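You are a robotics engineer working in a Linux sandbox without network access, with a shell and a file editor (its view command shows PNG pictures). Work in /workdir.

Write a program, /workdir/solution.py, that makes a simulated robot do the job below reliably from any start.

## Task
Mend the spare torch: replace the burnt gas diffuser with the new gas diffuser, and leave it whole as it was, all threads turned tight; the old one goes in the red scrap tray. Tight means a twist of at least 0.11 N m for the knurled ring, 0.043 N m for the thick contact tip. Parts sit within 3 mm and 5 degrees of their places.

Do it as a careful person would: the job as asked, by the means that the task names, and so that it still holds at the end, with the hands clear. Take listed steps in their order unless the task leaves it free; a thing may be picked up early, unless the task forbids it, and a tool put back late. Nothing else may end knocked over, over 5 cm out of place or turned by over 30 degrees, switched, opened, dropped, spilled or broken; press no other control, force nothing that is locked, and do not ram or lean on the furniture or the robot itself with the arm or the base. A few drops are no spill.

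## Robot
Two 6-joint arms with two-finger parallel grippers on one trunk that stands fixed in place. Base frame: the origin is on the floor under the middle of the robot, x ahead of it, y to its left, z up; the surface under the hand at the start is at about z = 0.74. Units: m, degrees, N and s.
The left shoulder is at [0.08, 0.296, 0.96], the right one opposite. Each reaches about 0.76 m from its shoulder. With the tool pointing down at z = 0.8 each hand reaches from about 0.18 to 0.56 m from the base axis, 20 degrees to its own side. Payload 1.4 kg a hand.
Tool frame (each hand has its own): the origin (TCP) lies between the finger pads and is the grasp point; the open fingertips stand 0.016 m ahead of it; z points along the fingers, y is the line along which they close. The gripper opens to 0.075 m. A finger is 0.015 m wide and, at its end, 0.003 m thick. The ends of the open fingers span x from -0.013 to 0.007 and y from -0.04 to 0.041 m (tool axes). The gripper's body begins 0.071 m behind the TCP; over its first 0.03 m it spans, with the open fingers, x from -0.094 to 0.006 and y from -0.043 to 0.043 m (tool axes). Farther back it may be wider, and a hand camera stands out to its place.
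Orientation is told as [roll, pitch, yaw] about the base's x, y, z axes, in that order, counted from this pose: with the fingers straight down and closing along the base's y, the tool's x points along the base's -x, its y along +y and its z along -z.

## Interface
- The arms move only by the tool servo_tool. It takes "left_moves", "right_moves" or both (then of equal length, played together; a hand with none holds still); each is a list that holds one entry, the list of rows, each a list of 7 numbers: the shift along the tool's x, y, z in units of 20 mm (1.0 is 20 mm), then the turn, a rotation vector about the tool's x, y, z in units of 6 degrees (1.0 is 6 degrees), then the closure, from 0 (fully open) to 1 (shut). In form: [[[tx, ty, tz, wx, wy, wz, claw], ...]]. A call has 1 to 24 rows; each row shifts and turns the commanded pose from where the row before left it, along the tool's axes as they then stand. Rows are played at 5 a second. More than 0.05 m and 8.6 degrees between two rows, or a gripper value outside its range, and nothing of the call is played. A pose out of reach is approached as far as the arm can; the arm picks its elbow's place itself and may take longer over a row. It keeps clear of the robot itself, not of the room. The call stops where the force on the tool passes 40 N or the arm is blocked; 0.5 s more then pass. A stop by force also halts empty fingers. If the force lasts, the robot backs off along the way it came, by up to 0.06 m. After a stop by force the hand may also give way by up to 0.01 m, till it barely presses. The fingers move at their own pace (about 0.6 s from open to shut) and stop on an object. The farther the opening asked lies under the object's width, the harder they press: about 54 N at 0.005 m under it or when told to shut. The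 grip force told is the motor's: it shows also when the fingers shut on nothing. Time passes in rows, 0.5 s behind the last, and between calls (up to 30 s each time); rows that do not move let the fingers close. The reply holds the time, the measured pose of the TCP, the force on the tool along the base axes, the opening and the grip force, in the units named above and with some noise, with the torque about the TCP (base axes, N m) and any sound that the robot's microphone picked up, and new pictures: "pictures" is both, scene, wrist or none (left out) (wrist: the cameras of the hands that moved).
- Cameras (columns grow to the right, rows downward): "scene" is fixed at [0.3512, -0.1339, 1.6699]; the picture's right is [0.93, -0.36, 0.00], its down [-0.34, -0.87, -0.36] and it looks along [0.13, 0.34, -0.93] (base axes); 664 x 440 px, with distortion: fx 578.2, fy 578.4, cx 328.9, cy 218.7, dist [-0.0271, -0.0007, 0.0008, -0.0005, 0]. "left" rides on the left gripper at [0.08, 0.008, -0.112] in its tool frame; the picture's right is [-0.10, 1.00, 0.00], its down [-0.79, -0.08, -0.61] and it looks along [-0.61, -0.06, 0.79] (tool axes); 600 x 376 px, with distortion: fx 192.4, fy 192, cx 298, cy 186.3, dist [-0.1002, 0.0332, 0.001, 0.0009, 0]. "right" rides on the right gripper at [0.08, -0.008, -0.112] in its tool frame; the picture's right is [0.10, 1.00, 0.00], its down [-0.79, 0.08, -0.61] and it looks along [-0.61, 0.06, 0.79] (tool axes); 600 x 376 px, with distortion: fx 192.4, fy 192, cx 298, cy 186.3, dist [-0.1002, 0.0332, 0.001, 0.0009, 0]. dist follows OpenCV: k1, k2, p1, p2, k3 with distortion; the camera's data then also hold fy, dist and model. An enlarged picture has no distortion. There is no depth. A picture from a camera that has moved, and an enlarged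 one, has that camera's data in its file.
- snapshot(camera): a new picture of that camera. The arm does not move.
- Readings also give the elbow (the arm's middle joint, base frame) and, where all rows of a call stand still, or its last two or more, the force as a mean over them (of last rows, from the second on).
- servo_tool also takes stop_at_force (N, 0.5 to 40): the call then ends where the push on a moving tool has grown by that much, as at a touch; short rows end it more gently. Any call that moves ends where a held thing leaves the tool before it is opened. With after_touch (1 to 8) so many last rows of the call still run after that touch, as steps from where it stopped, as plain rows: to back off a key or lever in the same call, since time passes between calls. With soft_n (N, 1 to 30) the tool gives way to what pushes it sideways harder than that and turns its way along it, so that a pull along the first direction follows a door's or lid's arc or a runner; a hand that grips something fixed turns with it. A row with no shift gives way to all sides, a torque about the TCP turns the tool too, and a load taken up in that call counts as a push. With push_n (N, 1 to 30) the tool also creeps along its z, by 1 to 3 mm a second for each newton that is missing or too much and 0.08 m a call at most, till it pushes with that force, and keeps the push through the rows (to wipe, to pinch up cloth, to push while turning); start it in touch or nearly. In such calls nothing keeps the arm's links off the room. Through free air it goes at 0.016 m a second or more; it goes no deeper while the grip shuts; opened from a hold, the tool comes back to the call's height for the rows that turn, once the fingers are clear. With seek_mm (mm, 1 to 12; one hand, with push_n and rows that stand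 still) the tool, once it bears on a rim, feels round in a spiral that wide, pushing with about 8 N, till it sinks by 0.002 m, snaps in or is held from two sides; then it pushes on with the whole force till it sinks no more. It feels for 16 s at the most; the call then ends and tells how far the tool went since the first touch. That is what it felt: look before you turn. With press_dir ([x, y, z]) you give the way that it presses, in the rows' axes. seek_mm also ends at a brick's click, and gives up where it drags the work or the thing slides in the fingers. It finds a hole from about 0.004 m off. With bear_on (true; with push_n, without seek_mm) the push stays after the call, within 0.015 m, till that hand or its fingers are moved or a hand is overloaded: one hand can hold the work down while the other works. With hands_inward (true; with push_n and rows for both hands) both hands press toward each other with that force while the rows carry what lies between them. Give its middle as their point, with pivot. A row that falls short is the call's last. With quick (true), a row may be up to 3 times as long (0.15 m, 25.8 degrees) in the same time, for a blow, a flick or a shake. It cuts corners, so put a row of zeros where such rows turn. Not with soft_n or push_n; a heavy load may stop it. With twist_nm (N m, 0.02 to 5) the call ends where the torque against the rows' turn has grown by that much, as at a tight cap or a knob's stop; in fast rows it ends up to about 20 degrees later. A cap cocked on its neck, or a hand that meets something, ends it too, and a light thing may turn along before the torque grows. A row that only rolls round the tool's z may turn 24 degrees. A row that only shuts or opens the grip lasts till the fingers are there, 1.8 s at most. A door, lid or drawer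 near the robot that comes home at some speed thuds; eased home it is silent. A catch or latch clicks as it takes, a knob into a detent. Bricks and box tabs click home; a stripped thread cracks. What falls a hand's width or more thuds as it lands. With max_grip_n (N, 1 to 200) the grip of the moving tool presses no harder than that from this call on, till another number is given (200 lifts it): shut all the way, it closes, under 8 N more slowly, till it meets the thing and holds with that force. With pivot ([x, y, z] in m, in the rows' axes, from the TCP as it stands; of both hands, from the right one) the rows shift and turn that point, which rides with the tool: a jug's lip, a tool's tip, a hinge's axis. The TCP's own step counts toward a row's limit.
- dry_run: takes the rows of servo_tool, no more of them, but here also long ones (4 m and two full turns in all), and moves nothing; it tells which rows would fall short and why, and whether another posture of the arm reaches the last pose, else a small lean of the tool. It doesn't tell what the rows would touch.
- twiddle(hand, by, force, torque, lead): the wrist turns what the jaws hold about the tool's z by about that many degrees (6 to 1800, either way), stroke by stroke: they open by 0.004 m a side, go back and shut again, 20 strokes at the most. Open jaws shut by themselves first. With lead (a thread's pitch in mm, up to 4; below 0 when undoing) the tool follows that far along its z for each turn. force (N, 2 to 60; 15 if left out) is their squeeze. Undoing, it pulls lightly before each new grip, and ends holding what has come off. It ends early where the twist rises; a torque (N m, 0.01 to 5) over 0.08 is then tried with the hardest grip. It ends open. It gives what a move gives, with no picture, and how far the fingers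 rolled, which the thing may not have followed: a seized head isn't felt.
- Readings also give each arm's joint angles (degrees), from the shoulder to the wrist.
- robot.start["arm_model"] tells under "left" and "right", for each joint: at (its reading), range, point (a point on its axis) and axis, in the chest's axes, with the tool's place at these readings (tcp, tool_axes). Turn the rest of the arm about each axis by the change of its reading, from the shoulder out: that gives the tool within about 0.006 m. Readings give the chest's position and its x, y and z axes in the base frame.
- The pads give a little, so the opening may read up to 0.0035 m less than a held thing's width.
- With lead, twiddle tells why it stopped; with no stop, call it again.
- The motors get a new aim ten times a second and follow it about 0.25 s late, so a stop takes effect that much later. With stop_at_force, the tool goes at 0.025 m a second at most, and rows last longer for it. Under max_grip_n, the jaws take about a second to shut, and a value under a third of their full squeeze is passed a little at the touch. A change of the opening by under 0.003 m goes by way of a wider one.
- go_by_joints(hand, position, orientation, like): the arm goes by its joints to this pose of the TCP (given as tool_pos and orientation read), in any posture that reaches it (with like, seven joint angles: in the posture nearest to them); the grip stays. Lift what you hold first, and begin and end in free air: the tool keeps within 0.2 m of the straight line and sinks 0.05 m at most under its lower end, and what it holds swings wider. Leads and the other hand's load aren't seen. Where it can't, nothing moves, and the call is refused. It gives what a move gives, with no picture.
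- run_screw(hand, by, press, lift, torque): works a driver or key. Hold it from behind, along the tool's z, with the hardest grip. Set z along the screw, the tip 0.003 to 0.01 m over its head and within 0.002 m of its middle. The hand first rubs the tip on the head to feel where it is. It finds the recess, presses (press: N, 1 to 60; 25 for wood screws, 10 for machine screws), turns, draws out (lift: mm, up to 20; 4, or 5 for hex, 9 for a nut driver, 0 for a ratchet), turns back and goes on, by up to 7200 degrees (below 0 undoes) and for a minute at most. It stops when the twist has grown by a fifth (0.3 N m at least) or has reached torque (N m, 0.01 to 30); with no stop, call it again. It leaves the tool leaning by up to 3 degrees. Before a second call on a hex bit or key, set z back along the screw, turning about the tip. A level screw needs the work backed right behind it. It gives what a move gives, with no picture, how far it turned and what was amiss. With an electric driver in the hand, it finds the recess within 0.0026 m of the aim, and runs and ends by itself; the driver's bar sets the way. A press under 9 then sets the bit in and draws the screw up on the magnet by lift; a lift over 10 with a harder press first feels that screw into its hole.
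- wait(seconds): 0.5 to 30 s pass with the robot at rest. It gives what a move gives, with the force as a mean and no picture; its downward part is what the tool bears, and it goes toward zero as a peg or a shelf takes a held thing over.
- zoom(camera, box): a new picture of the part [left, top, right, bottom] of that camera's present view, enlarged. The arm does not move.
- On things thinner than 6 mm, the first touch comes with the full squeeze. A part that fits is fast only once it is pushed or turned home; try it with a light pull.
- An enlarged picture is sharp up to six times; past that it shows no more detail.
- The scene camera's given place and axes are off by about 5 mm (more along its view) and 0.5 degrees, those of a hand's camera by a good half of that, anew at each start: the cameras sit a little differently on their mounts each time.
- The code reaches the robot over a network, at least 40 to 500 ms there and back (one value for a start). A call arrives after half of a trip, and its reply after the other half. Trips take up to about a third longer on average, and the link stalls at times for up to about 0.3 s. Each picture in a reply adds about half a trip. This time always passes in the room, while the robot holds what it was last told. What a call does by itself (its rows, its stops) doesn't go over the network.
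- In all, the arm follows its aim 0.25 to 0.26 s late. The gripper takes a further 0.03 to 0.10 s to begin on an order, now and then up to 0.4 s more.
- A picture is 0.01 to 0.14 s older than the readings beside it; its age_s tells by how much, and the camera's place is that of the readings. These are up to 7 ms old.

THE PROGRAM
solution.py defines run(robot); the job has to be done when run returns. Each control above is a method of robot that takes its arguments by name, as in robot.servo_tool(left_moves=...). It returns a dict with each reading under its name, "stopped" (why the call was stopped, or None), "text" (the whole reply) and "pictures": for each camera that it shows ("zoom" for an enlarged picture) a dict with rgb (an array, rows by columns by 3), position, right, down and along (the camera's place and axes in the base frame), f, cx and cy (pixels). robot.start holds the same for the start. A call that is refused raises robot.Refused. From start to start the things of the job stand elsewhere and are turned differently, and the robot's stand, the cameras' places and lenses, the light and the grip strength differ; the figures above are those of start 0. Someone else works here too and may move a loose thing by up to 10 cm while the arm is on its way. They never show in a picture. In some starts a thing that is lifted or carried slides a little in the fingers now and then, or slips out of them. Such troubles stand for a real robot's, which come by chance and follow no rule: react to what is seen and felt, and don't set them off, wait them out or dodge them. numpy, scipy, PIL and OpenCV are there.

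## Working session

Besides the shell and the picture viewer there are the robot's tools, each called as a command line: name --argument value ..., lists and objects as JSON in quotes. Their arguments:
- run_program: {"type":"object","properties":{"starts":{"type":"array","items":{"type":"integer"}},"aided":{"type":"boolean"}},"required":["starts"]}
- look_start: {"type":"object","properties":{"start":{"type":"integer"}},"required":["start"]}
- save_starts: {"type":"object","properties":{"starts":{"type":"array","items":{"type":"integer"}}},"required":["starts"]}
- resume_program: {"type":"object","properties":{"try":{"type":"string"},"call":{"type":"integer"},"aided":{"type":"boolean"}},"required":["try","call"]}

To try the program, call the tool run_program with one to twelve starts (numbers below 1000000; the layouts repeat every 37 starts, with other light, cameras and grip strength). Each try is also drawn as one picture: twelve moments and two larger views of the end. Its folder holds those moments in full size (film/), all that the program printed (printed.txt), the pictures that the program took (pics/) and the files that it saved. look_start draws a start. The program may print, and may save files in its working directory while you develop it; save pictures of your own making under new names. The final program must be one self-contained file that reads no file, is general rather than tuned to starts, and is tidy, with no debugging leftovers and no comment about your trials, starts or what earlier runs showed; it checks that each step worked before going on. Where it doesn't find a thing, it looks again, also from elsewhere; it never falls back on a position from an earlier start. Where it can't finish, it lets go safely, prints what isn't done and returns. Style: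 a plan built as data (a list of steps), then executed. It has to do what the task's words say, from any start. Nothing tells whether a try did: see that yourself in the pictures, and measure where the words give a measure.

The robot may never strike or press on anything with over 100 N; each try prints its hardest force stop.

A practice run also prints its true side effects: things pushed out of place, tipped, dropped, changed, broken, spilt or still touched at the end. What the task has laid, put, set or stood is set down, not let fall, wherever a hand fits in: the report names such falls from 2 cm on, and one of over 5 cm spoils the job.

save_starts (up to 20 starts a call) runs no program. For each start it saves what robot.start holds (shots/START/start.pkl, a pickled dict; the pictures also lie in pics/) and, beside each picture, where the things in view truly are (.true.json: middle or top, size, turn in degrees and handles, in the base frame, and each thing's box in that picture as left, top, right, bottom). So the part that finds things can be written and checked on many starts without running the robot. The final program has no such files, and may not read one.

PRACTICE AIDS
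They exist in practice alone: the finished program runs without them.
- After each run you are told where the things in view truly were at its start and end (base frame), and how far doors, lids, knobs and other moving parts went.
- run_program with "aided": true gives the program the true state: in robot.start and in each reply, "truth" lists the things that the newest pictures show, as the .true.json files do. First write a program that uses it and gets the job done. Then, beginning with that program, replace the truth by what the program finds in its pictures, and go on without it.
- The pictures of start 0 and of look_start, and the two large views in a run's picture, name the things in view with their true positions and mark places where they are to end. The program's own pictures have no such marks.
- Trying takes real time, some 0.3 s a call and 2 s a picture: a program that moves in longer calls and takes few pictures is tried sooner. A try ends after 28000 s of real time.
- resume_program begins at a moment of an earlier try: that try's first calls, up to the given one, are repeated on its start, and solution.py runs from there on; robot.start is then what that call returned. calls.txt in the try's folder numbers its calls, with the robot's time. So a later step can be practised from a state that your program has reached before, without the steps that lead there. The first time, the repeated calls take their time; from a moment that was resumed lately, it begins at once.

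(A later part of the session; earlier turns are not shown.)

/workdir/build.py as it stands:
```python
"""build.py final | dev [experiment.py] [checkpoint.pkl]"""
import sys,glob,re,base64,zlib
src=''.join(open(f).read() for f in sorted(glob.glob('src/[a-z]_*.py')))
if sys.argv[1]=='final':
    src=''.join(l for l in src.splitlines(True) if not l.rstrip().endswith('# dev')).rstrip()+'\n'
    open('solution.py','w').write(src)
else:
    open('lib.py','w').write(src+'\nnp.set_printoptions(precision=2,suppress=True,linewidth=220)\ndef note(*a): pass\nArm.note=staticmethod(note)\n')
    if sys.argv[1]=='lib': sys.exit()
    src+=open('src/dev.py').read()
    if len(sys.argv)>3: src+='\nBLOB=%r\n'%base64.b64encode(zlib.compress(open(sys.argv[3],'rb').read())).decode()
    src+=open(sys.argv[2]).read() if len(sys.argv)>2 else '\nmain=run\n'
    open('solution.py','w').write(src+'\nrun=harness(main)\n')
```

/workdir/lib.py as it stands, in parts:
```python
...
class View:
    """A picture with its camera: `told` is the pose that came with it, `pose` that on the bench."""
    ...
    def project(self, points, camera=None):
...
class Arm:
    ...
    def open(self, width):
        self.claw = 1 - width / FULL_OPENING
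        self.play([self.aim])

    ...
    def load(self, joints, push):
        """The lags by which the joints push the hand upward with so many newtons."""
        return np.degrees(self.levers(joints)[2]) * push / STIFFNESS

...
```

View /workdir/start0/pics/000_scene.png

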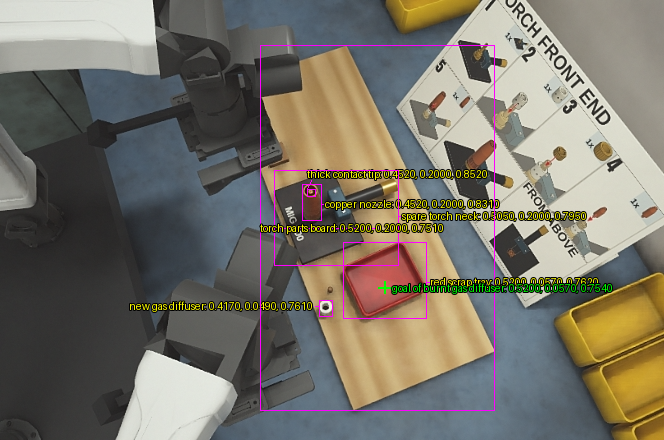

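```bash
cd /workdir && ls runs | tail -8; ls runs/014*; for d in runs/014*; do cat $d/dbg.txt; done; cat > tmp/a1.py <<'E'
import pickle,glob,numpy as np,sys
sys.path.insert(0,'.')
from lib import *
d=sorted(glob.glob('runs/014*'))[0]
log=pickle.load(open(d+'/log.pkl','rb'))
for i in (1,2,3,40,110):
    n,k,r=log[i];print(i,n,{a:(b if a!='left_moves' else np.array(b[0])[:3]) for a,b in k.items()});print(r['text'])
E
python3 tmp/a1.py
```

```text
009_start0
010_start0
011_start0
012_start0
013_start0
014_start0
014_start1
014_start4
runs/014_start0:
calls.txt
dbg.txt
film
film.png
log.pkl
pics
printed.txt
solution.py
views.pkl

runs/014_start1:
calls.txt
dbg.txt
film
film.png
log.pkl
pics
printed.txt
solution.py
views.pkl

runs/014_start4:
calls.txt
dbg.txt
film
film.png
log.pkl
pics
printed.txt
solution.py
views.pkl
#11 p0 25s A [0.66 1.25 -0.47 1.14 0.99 -0.77] [0.15 0.16 0.13 0.18 0.12 0.06]
#21 p0 58s B [0.77 1.4 -0.21 1.06 1.11 -0.67] [0.09 0.14 0.07 0.31 0.11 0.02]
#31 p0 88s C [0.68 1.53 -0.01 0.75 1.03 -0.59] [0.11 0.16 0.04 0.16 0.15 0.03]
#41 p0 120s D [0.77 1.63 0.06 0.85 1.21 -0.51] [0.13 0.08 0.02 0.11 0.08 0.04]
#51 p0 146s E [0.7 1.72 0.07 0.86 1.02 -0.45] [0.12 0.22 0.03 0.26 0.12 0.02]
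#61 p0 175s F [0.87 1.84 0.05 0.89 1.13 -0.38] [0.1 0.13 0.02 0.22 0.17 0.04]
#71 p0 197s G [0.71 1.79 0.06 0.71 1.05 -0.36] [0.19 0.2 0.04 0.42 0.18 0.01]
#81 p0 221s wrist A [0.31 1.3 0.07 0.84 1.15 -0.32] [0.05 0.04 0.05 0.28 0.18 0.04]
#91 p0 251s wrist C [0.38 1.14 0.01 0.8 1.21 -0.26] [0.09 0.06 0.03 0.26 0.15 0.01]
#101 p0 284s wrist D [0.41 0.98 0.1 0.64 1.16 -0.19] [0.07 0.05 0.06 0.26 0.21 0.04]
#111 p0 310s wrist E [0.43 0.83 0.24 0.63 0.95 -0.11] [0.06 0.04 0.04 0.17 0.11 0.04]
#111 p0 310s cpu 0.822
#11 p0 26s A [0.55 1.49 -0.58 1.09 1.31 -0.61] [0.11 0.2 0.22 0.22 0.1 0.08]
#21 p0 58s B [0.69 1.47 -0.24 0.76 1.41 -0.44] [0.11 0.1 0.13 0.22 0.12 0.07]
#31 p0 88s C [0.73 1.5 0.14 0.47 1.55 -0.33] [0.11 0.16 0.05 0.2 0.12 0.03]
#41 p0 120s D [0.64 1.67 0.21 0.55 1.46 -0.26] [0.08 0.16 0.03 0.14 0.1 0.03]
#51 p0 147s E [0.7 1.67 0.27 0.4 1.36 -0.22] [0.09 0.22 0.02 0.27 0.09 0.01]
#61 p0 175s F [0.86 1.7 0.27 0.39 1.57 -0.15] [0.09 0.11 0.01 0.15 0.09 0.02]
#71 p0 197s G [0.66 1.72 0.3 0.2 1.37 -0.13] [0.21 0.21 0.01 0.25 0.15 0.02]
#81 p0 222s wrist A [0.39 1.13 0.33 0.35 1.49 -0.1 ] [0.07 0.04 0.05 0.25 0.16 0.04]
#91 p0 252s wrist C [0.44 1. 0.21 0.49 1.59 -0.03] [0.06 0.07 0.04 0.19 0.08 0.02]
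#101 p0 284s wrist D [0.52 0.81 0.38 0.28 1.62 0.02] [0.06 0.05 0.08 0.2 0.07 0.04]
#111 p0 310s wrist E [0.6 0.66 0.57 0.07 1.48 0.09] [0.04 0.03 0.03 0.23 0.08 0.02]
#111 p0 310s cpu 0.782
#11 p0 25s A [0.58 1.41 -0.68 1.26 1.03 -0.69] [0.08 0.23 0.17 0.19 0.11 0.04]
#21 p0 56s B [0.79 1.5 -0.31 1.13 1.21 -0.58] [0.05 0.15 0.08 0.24 0.05 0.04]
#31 p0 86s C [0.76 1.52 -0.07 0.89 1.18 -0.48] [0.1 0.12 0.05 0.15 0.11 0.03]
#41 p0 118s D [0.83 1.69 0.04 0.91 1.29 -0.42] [0.09 0.1 0.04 0.15 0.17 0.04]
#51 p0 144s E [0.79 1.7 0.1 0.83 1.19 -0.38] [0.12 0.14 0.03 0.21 0.2 0.02]
#61 p0 171s F [0.91 1.95 0.06 1.05 1.24 -0.31] [0.09 0.12 0.03 0.19 0.17 0.05]
#71 p0 193s G [0.95 1.85 0.04 0.8 1.16 -0.26] [0.15 0.21 0.02 0.17 0.15 0.02]
#81 p0 216s wrist A [0.64 1.4 0.02 0.95 1.29 -0.19] [0.03 0.05 0.01 0.29 0.11 0.04]
#91 p0 246s wrist C [0.59 1.19 0.03 0.92 1.23 -0.14] [0.07 0.08 0.05 0.17 0.18 0.02]
#101 p0 278s wrist D [0.61 0.95 0.22 0.76 1.29 -0.08] [0.05 0.07 0.08 0.1 0.18 0.03]
#111 p0 304s wrist E [0.64 0.77 0.44 0.61 1.18 -0.02] [0.07 0.05 0.06 0.12 0.12 0.02]
#111 p0 304s cpu 0.79
1 go_by_joints {'hand': 'left', 'position': [0.42, 0.42, 0.93], 'orientation': [0.0, -10.0, 20.0]}
time_s: 1.1
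left_tool_pos: [0.4062, 0.4178, 0.9298]
left_orientation: [0.1, -7.8, 21.9]
left_contact_force: [-3.3, -1.3, -0.5]
left_ft_torque: [-0.02, 0.07, 0.01]
left_gripper_width: 0.0749
left_finger_force: 0.0
left_joint angles: [-18.9, 23.7, 0.0, 86.4, 62.1, 90.5, 2.9]
left_elbow: [0.18, 0.3415, 1.2002]
right_tool_pos: [0.2677, -0.0273, 0.9939]
right_orientation: [1.2, 0.7, 1.2]
right_contact_force: [0.5, 0.1, 0.7]
right_ft_torque: [0.0, 0.01, 0.0]
right_gripper_width: 0.075
right_finger_force: 0.1
right_joint angles: [46.8, 22.1, 0.0, 75.0, 82.4, 88.6, 45.6]
right_elbow: [0.1424, -0.2114, 1.2047]
chest position: [0.0, -0.0001, 0.9599]
chest axes: [[1.0, 0.0001, 0.0], [-0.0001, 1.0, 0.0001], [0.0, -0.0001, 1.0]]
2 servo_tool {'left_moves': array([[-1.21,  0.15, -1.28,  0.36, -1.44, -0.21,  0.  ],
       [ 0.  ,  0.  ,  0.  ,  0.  ,  0.  ,  0.  ,  0.  ],
       [ 0.  ,  0.  ,  0.  ,  0.  ,  0.  ,  0.  ,  0.  ]]), 'quick': True}
time_s: 3.6
left_tool_pos: [0.4239, 0.4218, 0.9346]
left_orientation: [-0.7, -12.1, 21.3]
left_contact_force: [-2.0, -0.1, -0.7]
left_mean force: [-2.89, -0.67, -0.64]
left_ft_torque: [-0.07, -0.07, -0.01]
left_gripper_width: 0.0749
left_finger_force: 0.0
left_joint angles: [-18.9, 23.4, 0.0, 85.7, 58.7, 89.8, 2.3]
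left_elbow: [0.1764, 0.3403, 1.2038]
right_tool_pos: [0.2678, -0.0273, 0.9939]
right_orientation: [1.2, 0.7, 1.2]
right_contact_force: [-0.3, 0.3, 0.3]
right_mean force: [-0.25, 0.01, -0.01]
right_ft_torque: [-0.02, 0.0, 0.0]
right_gripper_width: 0.075
right_finger_force: 0.1
right_joint angles: [46.8, 22.1, 0.0, 75.0, 82.4, 88.6, 45.6]
right_elbow: [0.1424, -0.2114, 1.2047]
left joints allow a turn about the tool's z of: [120.0, -120.0]
chest position: [0.0, -0.0001, 0.9599]
chest axes: [[1.0, 0.0, 0.0], [0.0, 1.0, 0.0], [0.0, 0.0, 1.0]]
3 servo_tool {'left_moves': array([[-0.83,  0.14, -1.12,  0.41, -1.06, -0.24,  0.  ],
       [ 0.  ,  0.  ,  0.  ,  0.  ,  0.  ,  0.  ,  0.  ],
       [ 0.  ,  0.  ,  0.  ,  0.  ,  0.  ,  0.  ,  0.  ]])}
time_s: 6.0
left_tool_pos: [0.4202, 0.4215, 0.9351]
left_orientation: [-0.9, -11.2, 21.3]
left_contact_force: [-2.6, -0.9, 0.7]
left_mean force: [-2.89, -0.77, -0.7]
left_ft_torque: [-0.01, -0.07, 0.01]
left_gripper_width: 0.0749
left_finger_force: 0.0
left_joint angles: [-19.1, 23.5, 0.0, 85.5, 59.7, 89.5, 2.2]
left_elbow: [0.1784, 0.3418, 1.2014]
right_tool_pos: [0.2678, -0.0273, 0.9938]
right_orientation: [1.2, 0.7, 1.2]
right_contact_force: [1.1, -0.2, -1.3]
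right_mean force: [-0.14, 0.03, -0.01]
right_ft_torque: [0.0, -0.01, -0.01]
right_gripper_width: 0.075
right_finger_force: 0.1
right_joint angles: [46.8, 22.1, 0.0, 75.0, 82.4, 88.6, 45.6]
right_elbow: [0.1424, -0.2114, 1.2047]
left joints allow a turn about the tool's z of: [120.0, -120.0]
chest position: [0.0, -0.0001, 0.9599]
chest axes: [[1.0, 0.0, 0.0], [0.0, 1.0, 0.0], [0.0, 0.0, 1.0]]
40 servo_tool {'left_moves': array([[-1.34,  0.02, -1.36,  0.57, -1.56, -0.22,  0.  ],
       [ 0.  ,  0.  ,  0.  ,  0.  ,  0.  ,  0.  ,  0.  ],
       [ 0.  ,  0.  ,  0.  ,  0.  ,  0.  ,  0.  ,  0.  ]]), 'quick': True}
time_s: 116.9
left_tool_pos: [0.4241, 0.4212, 0.9411]
left_orientation: [-1.3, -12.5, 21.0]
left_contact_force: [-1.7, 0.7, 0.3]
left_mean force: [-1.99, -0.06, -0.44]
left_ft_torque: [-0.04, -0.05, 0.02]
left_gripper_width: 0.0749
left_finger_force: 0.0
left_joint angles: [-19.0, 23.0, 0.0, 84.9, 59.7, 89.1, 1.9]
left_elbow: [0.1758, 0.3404, 1.2043]
right_tool_pos: [0.2678, -0.0274, 0.9938]
right_orientation: [1.2, 0.7, 1.2]
right_contact_force: [-0.2, -0.4, 0.2]
right_mean force: [-0.06, 0.03, -0.16]
right_ft_torque: [0.02, 0.01, -0.02]
right_gripper_width: 0.075
right_finger_force: 0.0
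right_joint angles: [46.8, 22.1, 0.0, 75.1, 82.4, 88.7, 45.6]
right_elbow: [0.1424, -0.2114, 1.2047]
left joints allow a turn about the tool's z of: [120.0, -120.0]
chest position: [0.0, -0.0001, 0.9599]
chest axes: [[1.0, 0.0, 0.0], [0.0, 1.0, 0.0], [0.0, 0.0, 1.0]]
110 servo_tool {'left_moves': array([[-1.2 , -0.69,  0.13,  0.78, -0.94,  0.03,  0.  ],
       [ 0.  ,  0.  ,  0.  ,  0.  ,  0.  ,  0.  ,  0.  ],
       [ 0.  ,  0.  ,  0.  ,  0.  ,  0.  ,  0.  ,  0.  ]])}
time_s: 307.3
left_tool_pos: [0.424, 0.4228, 0.936]
left_orientation: [-0.5, -11.8, 20.4]
left_contact_force: [-0.5, -0.2, -0.4]
left_mean force: [-0.9, -0.27, -0.26]
left_ft_torque: [-0.01, -0.04, 0.04]
left_gripper_width: 0.0749
left_finger_force: 0.0
left_joint angles: [-18.9, 23.9, 0.0, 84.7, 59.6, 89.8, 1.5]
left_elbow: [0.1796, 0.3437, 1.1994]
right_tool_pos: [0.2679, -0.0274, 0.9938]
right_orientation: [1.2, 0.7, 1.1]
right_contact_force: [0.6, 0.9, 0.1]
right_mean force: [0.14, -0.05, -0.27]
right_ft_torque: [-0.01, 0.0, 0.01]
right_gripper_width: 0.075
right_finger_force: 0.0
right_joint angles: [46.8, 22.1, 0.0, 75.1, 82.4, 88.7, 45.6]
right_elbow: [0.1424, -0.2114, 1.2047]
left joints allow a turn about the tool's z of: [120.0, -120.0]
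chest position: [0.0, -0.0001, 0.9599]
chest axes: [[1.0, 0.0, 0.0], [0.0, 1.0, 0.0], [0.0, 0.0, 1.0]]
```

```bash
cd /workdir && grep -n -B6 -A6 "out of reach" runs/01*/dbg.txt | cut -c1-260; cat > tmp/a1.py <<'E'
import pickle,glob,numpy as np,sys
np.set_printoptions(precision=2,suppress=True,linewidth=200)
log=pickle.load(open(glob.glob('runs/013*')[0]+'/log.pkl','rb'))
for i,(n,k,r) in enumerate(log):
    if 'out of reach' in r['text']:
        for j in (i-1,i,i+1):
            n,k,r=log[j];print(j,n,{a:b for a,b in k.items() if a!='left_moves'});print(np.array(k['left_moves'][0]));print('\n'.join(l for l in r['text'].split('\n') if not l.startswith(('right','chest'))))
print(log[0][2]['arm_model']['left'])
E
python3 tmp/a1.py
```

```text
runs/013_start0/dbg.txt-19-#31 p13 984s locate 174 [-0.36 -0.27 -0.06 -0.02 0.07 -0.07 -0. -0. -0. ] [-0.4 0.66 -0.03]
runs/013_start0/dbg.txt-20-#31 p13 984s down [-0.7 1. 99.6 84.7 -1.1 0.3] foot [-0.64 1.58 87.69] [3.5 -1.2 1.1] 0.02 11.3 19.4
runs/013_start0/dbg.txt-21-#32 p14 984s inspect contact tip [0.4 -0. -11.9 -0. 0.8 -0.2] [-0.5 -0.1 -11.9 -0. 3. -0.3] 0.723 [-0.5 -0.1 -12.2 -0. 3.8 -0.4] 0.688
runs/013_start0/dbg.txt-22-#32 p14 984s CHECKPOINT tipdown call 33
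runs/013_start0/dbg.txt-23-#33 p14 988s spun -100 1.63 [-2. 1. 98.5 -115.9 -2.8 -0.4] foot [-2.15 1.04 86.53] [-2. -0.3 2.3] -0.02 11.3 18.8
runs/013_start0/dbg.txt-24-#34 p14 990s tug 0.644 [-2.2 1.4 99.1 -115.7 -2.8 -0.5] foot [-2.36 1.43 87.17] [-1.1 -0.2 -9.2] -0.02 11.4 19.3
runs/013_start0/dbg.txt:25:#36 p14 992s !! servo_tool None ["left hand out of reach, approached as far as the arm can: row 1 (row 1: the arm can't take that pose from this posture; short by 0.0 m and 3.0 degrees)"]
runs/013_start0/dbg.txt-26-#37 p14 996s spun 100 0.702 [0.7 1.8 93.6 84.2 -3.5 -1.4] foot [1.1 2.05 81.67] [2. -1.9 -0.5] 0.04 26.6 0
runs/013_start0/dbg.txt-27-#40 p14 1004s spun -100 3.03 [-0.5 0.5 96.6 -117.7 1. 2.3] foot [-0.47 0.49 96.6 ] [5.6 -0.6 -0.7] -0.06 12 17.5
runs/013_start0/dbg.txt-28-#42 p14 1010s spun 100 0.624 [-7.3 2.2 91.6 84.7 0. -1.9] foot [-7.32 2.16 91.57] [1.8 -0.8 -0.5] 0.05 25.9 0
runs/013_start0/dbg.txt-29-#52 p14 1035s spun -100 3.31 [-2.3 0.3 102.4 -118. 0.7 1.8] foot [-2.3 0.27 102.41] [4.9 -0.4 -1.6] -0.06 11.4 19.4
runs/013_start0/dbg.txt-30-#54 p14 1040s spun 100 0.535 [-8.1 7. 98.7 85.6 -0.5 -0.7] foot [-8.13 6.96 98.66] [1.2 -0.6 -0.6] 0.06 26.6 0.5
runs/013_start0/dbg.txt-31-#64 p14 1064s spun -100 3.07 [-2.5 -0.7 105.6 -117.9 0.1 1.8] foot [-2.47 -0.69 105.65] [4.2 0.4 -0.3] -0.05 11.2 24.9
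35 servo_tool {}
[[ 0.37 -0.6   1.87  0.61 -0.37 -0.43  1.  ]
 [ 0.    0.    0.    0.    0.    0.    1.  ]]
time_s: 990.8
left_tool_pos: [0.4534, 0.1994, 0.8637]
left_orientation: [0.9, -12.1, -117.8]
left_contact_force: [-4.6, -0.2, 0.4]
left_ft_torque: [0.11, -0.15, -0.02]
left_gripper_width: 0.0114
left_finger_force: 19.8
left_joint angles: [15.4, 32.6, 0.0, 88.0, 61.2, 78.0, -102.5]
left_elbow: [0.2203, 0.2556, 1.1821]
left joints allow a turn about the tool's z of: [10.0, -230.0]
36 servo_tool {}
[[0.   0.   0.   0.   0.   0.   0.65]]
time_s: 992.2
left_tool_pos: [0.454, 0.1985, 0.8644]
left_orientation: [1.2, -12.0, -118.1]
left_contact_force: [-1.9, 0.9, 0.2]
left_mean force: [-0.5, 0.05, 0.2]
left_ft_torque: [0.01, 0.0, 0.01]
left_gripper_width: 0.0266
left_finger_force: 0.1
left_joint angles: [15.5, 32.5, 0.0, 87.9, 61.0, 78.0, -102.6]
left_elbow: [0.214, 0.2566, 1.1845]
left hand out of reach, approached as far as the arm can: row 1 (row 1: the arm can't take that pose from this posture; short by 0.0 m and 3.0 degrees)
left joints allow a turn about the tool's z of: [10.0, -230.0]
37 servo_tool {'quick': True}
[[-0.37  0.55 -0.73 -0.95  0.05 -2.03  0.65]
 [ 0.37 -0.13 -0.11 -0.66  0.22 -3.91  0.65]
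 [-0.05  0.05 -0.01 -0.54  0.02 -2.5   0.65]
 [-0.08  0.03 -0.01 -0.56  0.01 -2.49  0.65]
 [-0.08  0.02 -0.   -0.58 -0.01 -2.48  0.65]
 [-0.08  0.01  0.01 -0.6  -0.04 -2.47  0.65]
 [-0.05 -0.06  0.01 -0.58 -0.05 -2.65  0.65]
 [ 0.37  0.1  -0.06 -0.66  0.23 -2.27  0.65]
 [-0.11 -0.05  0.04 -0.51 -0.15 -2.49  0.65]
 [ 0.01  0.04  0.02 -0.55 -0.08 -2.48  0.65]
 [-0.05  0.    0.03 -0.47 -0.1  -2.43  0.65]
 [-0.04  0.01  0.02 -0.46 -0.05 -2.51  0.65]
 [-0.01  0.02 -0.   -0.48  0.04 -2.56  0.65]
 [ 0.23  0.25 -0.07 -0.22  0.29  0.05  0.65]
 [ 0.01  0.1  -0.   -0.    0.02  0.44  0.65]
 [-0.    0.12 -0.    0.    0.    0.52  0.65]
 [ 0.    0.    0.    0.    0.    0.    0.65]]
time_s: 996.3
left_tool_pos: [0.4517, 0.1959, 0.8595]
left_orientation: [-2.3, -13.9, 82.8]
left_contact_force: [2.0, -1.9, -0.5]
left_ft_torque: [0.03, -0.08, 0.04]
left_gripper_width: 0.0266
left_finger_force: 0.0
left_joint angles: [14.6, 31.6, 0.0, 90.6, 57.2, 104.1, 97.0]
left_elbow: [0.2111, 0.2616, 1.1853]
left joints allow a turn about the tool's z of: [220.0, -20.0]
{'at': [11.96, 7.56, 0.0, 93.6, 78.07, 90.16, 11.32], 'range': [[-148.0, 173.0], [-88.0, 118.0], [0.0, 0.0], [2.0, 175.0], [-88.0, 88.0], [2.0, 178.0], [-118.0, 118.0]], 'point': [[0.06, 0.3, -0.0409], [0.0796, 0.2958, 0.0], [0.0796, 0.2958, 0.0], [0.1136, 0.2886, 0.2617], [0.3601, 0.2364, 0.2731], [0.3997, 0.2281, 0.1997], [0.3615, 0.2362, 0.1638]], 'axis': [[0.0, 0.0, -1.0], [0.2072, 0.9783, 0.0], [0.0, 0.0, 0.0], [0.2072, 0.9783, 0.0], [0.2072, 0.9783, 0.0], [0.9782, -0.2072, 0.0133], [-0.0136, 0.0, 0.9999]], 'slides': [False, False, False, False, False, False, False], 'tcp': [0.3193, 0.2367, 0.0323], 'tool_axes': [[-0.9998, 0.0111, -0.0136], [0.0111, 0.9999, 0.0001], [0.0136, 0.0, -0.9999]]}
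```

```bash
cd /workdir && cat > e13.py <<'E'
def main(robot):
    robot.go_by_joints(hand='right',position=[.25,-.42,1.0],orientation=[0,0,-30])
    robot.go_by_joints(hand='left',position=[.22,.5,1.0],orientation=[0,0,50])
    r=robot.snapshot(camera='scene');v=View(r['pictures']['scene'])
    o=[t for t in r['truth'] if t['name']=='copper nozzle'][0]['centre']
    u=v.project([[o[0]+x,o[1]+y,.75] for x in(-.2,.2) for y in(-.33,.33)]);lo=u.min(0).clip(0);hi=np.minimum(u.max(0),v.size)
    robot.zoom(camera='scene',box=[int(x) for x in(*lo,*hi)])
    o=[t for t in r['truth'] if t['name']=='new gas diffuser'][0]['centre'];u=v.project(o)
    robot.zoom(camera='scene',box=[int(x) for x in(u[0]-55,u[1]-37,u[0]+55,u[1]+37)])
E
python3 build.py dev e13.py
```

```text
(no output)
```

run_program --starts '[38,39,40,42,43,44,45,46,48,50,52,54]' --aided true

```text
start 38: the program ran to its end; ended at 5 s after 5 calls; force stops 0; side effects: none; picture: runs/015_start38/film.png
truly, at the start (base frame, m): new gas diffuser middle [0.379, 0.052, 0.751], turned 153.0 degrees; thick contact tip middle [0.452, 0.1, 0.852], turned -90.0 degrees; copper nozzle middle [0.452, 0.1, 0.831], turned -90.0 degrees; scrap top [0.46, -0.135, 0.754], turned -90.0 degrees; spare torch neck middle [0.505, 0.1, 0.795], turned -90.0 degrees; red scrap tray middle [0.46, -0.135, 0.762], turned -90.0 degrees; torch parts board middle [0.52, 0.1, 0.751], turned -90.0 degrees
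truly, at the end (base frame, m): new gas diffuser middle [0.379, 0.052, 0.751], turned 153.0 degrees; thick contact tip middle [0.452, 0.1, 0.852], turned -90.0 degrees; copper nozzle middle [0.452, 0.1, 0.831], turned -90.0 degrees; scrap top [0.46, -0.135, 0.754], turned -90.0 degrees; red scrap tray middle [0.46, -0.135, 0.762], turned -90.0 degrees

start 39: the program ran to its end; ended at 6 s after 5 calls; force stops 0; side effects: none; picture: runs/015_start39/film.png
truly, at the start (base frame, m): new gas diffuser middle [0.566, -0.071, 0.761], turned -139.0 degrees; copper nozzle middle [0.502, 0.05, 0.831], turned -90.0 degrees; scrap top [0.51, -0.185, 0.754], turned -90.0 degrees; red scrap tray middle [0.51, -0.185, 0.762], turned -90.0 degrees; spare torch neck middle [0.555, 0.05, 0.795], turned -90.0 degrees; torch parts board middle [0.57, 0.05, 0.751], turned -90.0 degrees
truly, at the end (base frame, m): new gas diffuser middle [0.566, -0.071, 0.761], turned -139.0 degrees; thick contact tip middle [0.502, 0.05, 0.852], turned -90.0 degrees; copper nozzle middle [0.502, 0.05, 0.831], turned -90.0 degrees; scrap top [0.51, -0.185, 0.754], turned -90.0 degrees; red scrap tray middle [0.51, -0.185, 0.762], turned -90.0 degrees

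start 40: the program ran to its end; ended at 4 s after 5 calls; force stops 0; side effects: none; picture: runs/015_start40/film.png
truly, at the start (base frame, m): new gas diffuser middle [0.497, -0.098, 0.761], turned 84.0 degrees; copper nozzle middle [0.452, 0.1, 0.831], turned -90.0 degrees; scrap top [0.412, -0.122, 0.754], turned -5.0 degrees; red scrap tray middle [0.412, -0.122, 0.762], turned -5.0 degrees; spare torch neck middle [0.505, 0.1, 0.795], turned -90.0 degrees; torch parts board middle [0.52, 0.1, 0.751], turned -90.0 degrees
truly, at the end (base frame, m): new gas diffuser middle [0.497, -0.098, 0.761], turned 84.0 degrees; copper nozzle middle [0.452, 0.1, 0.831], turned -90.0 degrees; scrap top [0.412, -0.122, 0.754], turned -5.0 degrees; red scrap tray middle [0.412, -0.122, 0.762], turned -5.0 degrees

start 42: the program ran to its end; ended at 5 s after 5 calls; force stops 0; side effects: none; picture: runs/015_start42/film.png
truly, at the start (base frame, m): new gas diffuser middle [0.474, -0.004, 0.761], turned -132.0 degrees; thick contact tip middle [0.452, 0.1, 0.852], turned -90.0 degrees; copper nozzle middle [0.452, 0.1, 0.831], turned -90.0 degrees; scrap top [0.46, -0.135, 0.754], turned -90.0 degrees; red scrap tray middle [0.46, -0.135, 0.762], turned -90.0 degrees; spare torch neck middle [0.505, 0.1, 0.795], turned -90.0 degrees; torch parts board middle [0.52, 0.1, 0.751], turned -90.0 degrees
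truly, at the end (base frame, m): new gas diffuser middle [0.474, -0.004, 0.761], turned -132.0 degrees; thick contact tip middle [0.452, 0.1, 0.852], turned -90.0 degrees; copper nozzle middle [0.452, 0.1, 0.831], turned -90.0 degrees; scrap top [0.46, -0.135, 0.754], turned -90.0 degrees; red scrap tray middle [0.46, -0.135, 0.762], turned -90.0 degrees

start 43: the program ran to its end; ended at 5 s after 5 calls; force stops 0; side effects: none; picture: runs/015_start43/film.png
truly, at the start (base frame, m): new gas diffuser middle [0.365, -0.046, 0.751], turned -126.0 degrees; thick contact tip middle [0.452, 0.1, 0.852], turned -90.0 degrees; copper nozzle middle [0.452, 0.1, 0.831], turned -90.0 degrees; scrap top [0.511, -0.076, 0.754], turned 76.0 degrees; spare torch neck middle [0.505, 0.1, 0.795], turned -90.0 degrees; red scrap tray middle [0.511, -0.076, 0.762], turned 76.0 degrees; torch parts board middle [0.52, 0.1, 0.751], turned -90.0 degrees
truly, at the end (base frame, m): new gas diffuser middle [0.365, -0.046, 0.751], turned -126.0 degrees; thick contact tip middle [0.452, 0.1, 0.852], turned -90.0 degrees; copper nozzle middle [0.452, 0.1, 0.831], turned -90.0 degrees; scrap top [0.511, -0.076, 0.754], turned 76.0 degrees

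start 44: the program ran to its end; ended at 5 s after 5 calls; force stops 0; side effects: none; picture: runs/015_start44/film.png
truly, at the start (base frame, m): new gas diffuser middle [0.397, -0.077, 0.751], turned 138.0 degrees; thick contact tip middle [0.502, 0.05, 0.852], turned -90.0 degrees; copper nozzle middle [0.502, 0.05, 0.831], turned -90.0 degrees; scrap top [0.553, -0.138, 0.754], turned 99.0 degrees; spare torch neck middle [0.555, 0.05, 0.795], turned -90.0 degrees; red scrap tray middle [0.553, -0.138, 0.762], turned 99.0 degrees; torch parts board middle [0.57, 0.05, 0.751], turned -90.0 degrees
truly, at the end (base frame, m): new gas diffuser middle [0.397, -0.077, 0.751], turned 138.0 degrees; thick contact tip middle [0.502, 0.05, 0.852], turned -90.0 degrees; copper nozzle middle [0.502, 0.05, 0.831], turned -90.0 degrees; scrap top [0.553, -0.138, 0.754], turned 99.0 degrees

start 45: the program ran to its end; ended at 4 s after 5 calls; force stops 0; side effects: none; picture: runs/015_start45/film.png
truly, at the start (base frame, m): new gas diffuser middle [0.34, -0.04, 0.751], turned -81.0 degrees; thick contact tip middle [0.452, 0.1, 0.852], turned -90.0 degrees; copper nozzle middle [0.452, 0.1, 0.831], turned -90.0 degrees; scrap top [0.46, -0.135, 0.754], turned -90.0 degrees; spare torch neck middle [0.505, 0.1, 0.795], turned -90.0 degrees; red scrap tray middle [0.46, -0.135, 0.762], turned -90.0 degrees; torch parts board middle [0.52, 0.1, 0.751], turned -90.0 degrees
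truly, at the end (base frame, m): new gas diffuser middle [0.34, -0.04, 0.751], turned -81.0 degrees; thick contact tip middle [0.452, 0.1, 0.852], turned -90.0 degrees; copper nozzle middle [0.452, 0.1, 0.831], turned -90.0 degrees; scrap top [0.46, -0.135, 0.754], turned -90.0 degrees; red scrap tray middle [0.46, -0.135, 0.762], turned -90.0 degrees

start 46: the program ran to its end; ended at 5 s after 5 calls; force stops 0; side effects: none; picture: runs/015_start46/film.png
truly, at the start (base frame, m): new gas diffuser middle [0.443, 0.05, 0.761], turned 141.0 degrees; thick contact tip middle [0.452, 0.15, 0.852], turned -90.0 degrees; copper nozzle middle [0.452, 0.15, 0.831], turned -90.0 degrees; scrap top [0.401, -0.06, 0.754], turned -153.0 degrees; red scrap tray middle [0.401, -0.06, 0.762], turned -153.0 degrees; spare torch neck middle [0.505, 0.15, 0.795], turned -90.0 degrees; torch parts board middle [0.52, 0.15, 0.751], turned -90.0 degrees
truly, at the end (base frame, m): new gas diffuser middle [0.443, 0.05, 0.761], turned 141.0 degrees; knurled ring middle [0.452, 0.15, 0.831], turned -90.0 degrees; thick contact tip middle [0.452, 0.15, 0.852], turned -90.0 degrees; copper nozzle middle [0.452, 0.15, 0.831], turned -90.0 degrees; scrap top [0.401, -0.06, 0.754], turned -153.0 degrees

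start 48: the program ran to its end; ended at 4 s after 5 calls; force stops 0; side effects: none; picture: runs/015_start48/film.png
truly, at the start (base frame, m): new gas diffuser middle [0.456, 0.005, 0.761], turned -108.0 degrees; thick contact tip middle [0.452, 0.1, 0.852], turned -90.0 degrees; copper nozzle middle [0.452, 0.1, 0.831], turned -90.0 degrees; scrap top [0.427, -0.113, 0.754], turned -156.0 degrees; red scrap tray middle [0.427, -0.113, 0.762], turned -156.0 degrees; spare torch neck middle [0.504, 0.1, 0.795], turned -90.0 degrees; torch parts board middle [0.52, 0.1, 0.751], turned -90.0 degrees
truly, at the end (base frame, m): new gas diffuser middle [0.456, 0.005, 0.761], turned -108.0 degrees; knurled ring middle [0.452, 0.1, 0.831], turned -90.0 degrees; thick contact tip middle [0.452, 0.1, 0.852], turned -90.0 degrees; copper nozzle middle [0.452, 0.1, 0.831], turned -90.0 degrees; scrap top [0.427, -0.113, 0.754], turned -156.0 degrees; red scrap tray middle [0.427, -0.113, 0.762], turned -156.0 degrees

start 50: the program ran to its end; ended at 5 s after 5 calls; force stops 0; side effects: none; picture: runs/015_start50/film.png
truly, at the start (base frame, m): new gas diffuser middle [0.497, -0.1, 0.761], turned -148.0 degrees; thick contact tip middle [0.452, 0.1, 0.852], turned -90.0 degrees; copper nozzle middle [0.452, 0.1, 0.831], turned -90.0 degrees; scrap top [0.416, -0.121, 0.754], turned -80.0 degrees; red scrap tray middle [0.416, -0.121, 0.762], turned -80.0 degrees; spare torch neck middle [0.505, 0.1, 0.795], turned -90.0 degrees; torch parts board middle [0.52, 0.1, 0.751], turned -90.0 degrees
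truly, at the end (base frame, m): new gas diffuser middle [0.497, -0.1, 0.761], turned -148.0 degrees; thick contact tip middle [0.452, 0.1, 0.852], turned -90.0 degrees; copper nozzle middle [0.452, 0.1, 0.831], turned -90.0 degrees; scrap top [0.416, -0.121, 0.754], turned -80.0 degrees; red scrap tray middle [0.416, -0.121, 0.762], turned -80.0 degrees

start 52: the program ran to its end; ended at 3 s after 5 calls; force stops 0; side effects: none; picture: runs/015_start52/film.png
truly, at the start (base frame, m): new gas diffuser middle [0.418, 0.226, 0.751], turned -128.0 degrees; thick contact tip middle [0.502, 0.2, 0.852], turned -90.0 degrees; copper nozzle middle [0.502, 0.2, 0.831], turned -90.0 degrees; scrap top [0.51, -0.035, 0.754], turned -90.0 degrees; red scrap tray middle [0.51, -0.035, 0.762], turned -90.0 degrees; spare torch neck middle [0.555, 0.2, 0.795], turned -90.0 degrees; torch parts board middle [0.57, 0.2, 0.751], turned -90.0 degrees
truly, at the end (base frame, m): new gas diffuser middle [0.418, 0.226, 0.751], turned -128.0 degrees; thick contact tip middle [0.502, 0.2, 0.852], turned -90.0 degrees; copper nozzle middle [0.502, 0.2, 0.831], turned -90.0 degrees; scrap top [0.51, -0.035, 0.754], turned -90.0 degrees

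start 54: the program ran to its end; ended at 3 s after 5 calls; force stops 0; side effects: none; picture: runs/015_start54/film.png
truly, at the start (base frame, m): new gas diffuser middle [0.42, 0.173, 0.751], turned -28.0 degrees; thick contact tip middle [0.502, 0.2, 0.852], turned -90.0 degrees; copper nozzle middle [0.502, 0.2, 0.831], turned -90.0 degrees; scrap top [0.523, -0.009, 0.754], turned -20.0 degrees; spare torch neck middle [0.555, 0.2, 0.795], turned -90.0 degrees; red scrap tray middle [0.523, -0.009, 0.762], turned -20.0 degrees; torch parts board middle [0.57, 0.2, 0.751], turned -90.0 degrees
truly, at the end (base frame, m): new gas diffuser middle [0.42, 0.173, 0.751], turned -28.0 degrees; thick contact tip middle [0.502, 0.2, 0.852], turned -90.0 degrees; copper nozzle middle [0.502, 0.2, 0.831], turned -90.0 degrees; scrap top [0.523, -0.009, 0.754], turned -20.0 degrees
```

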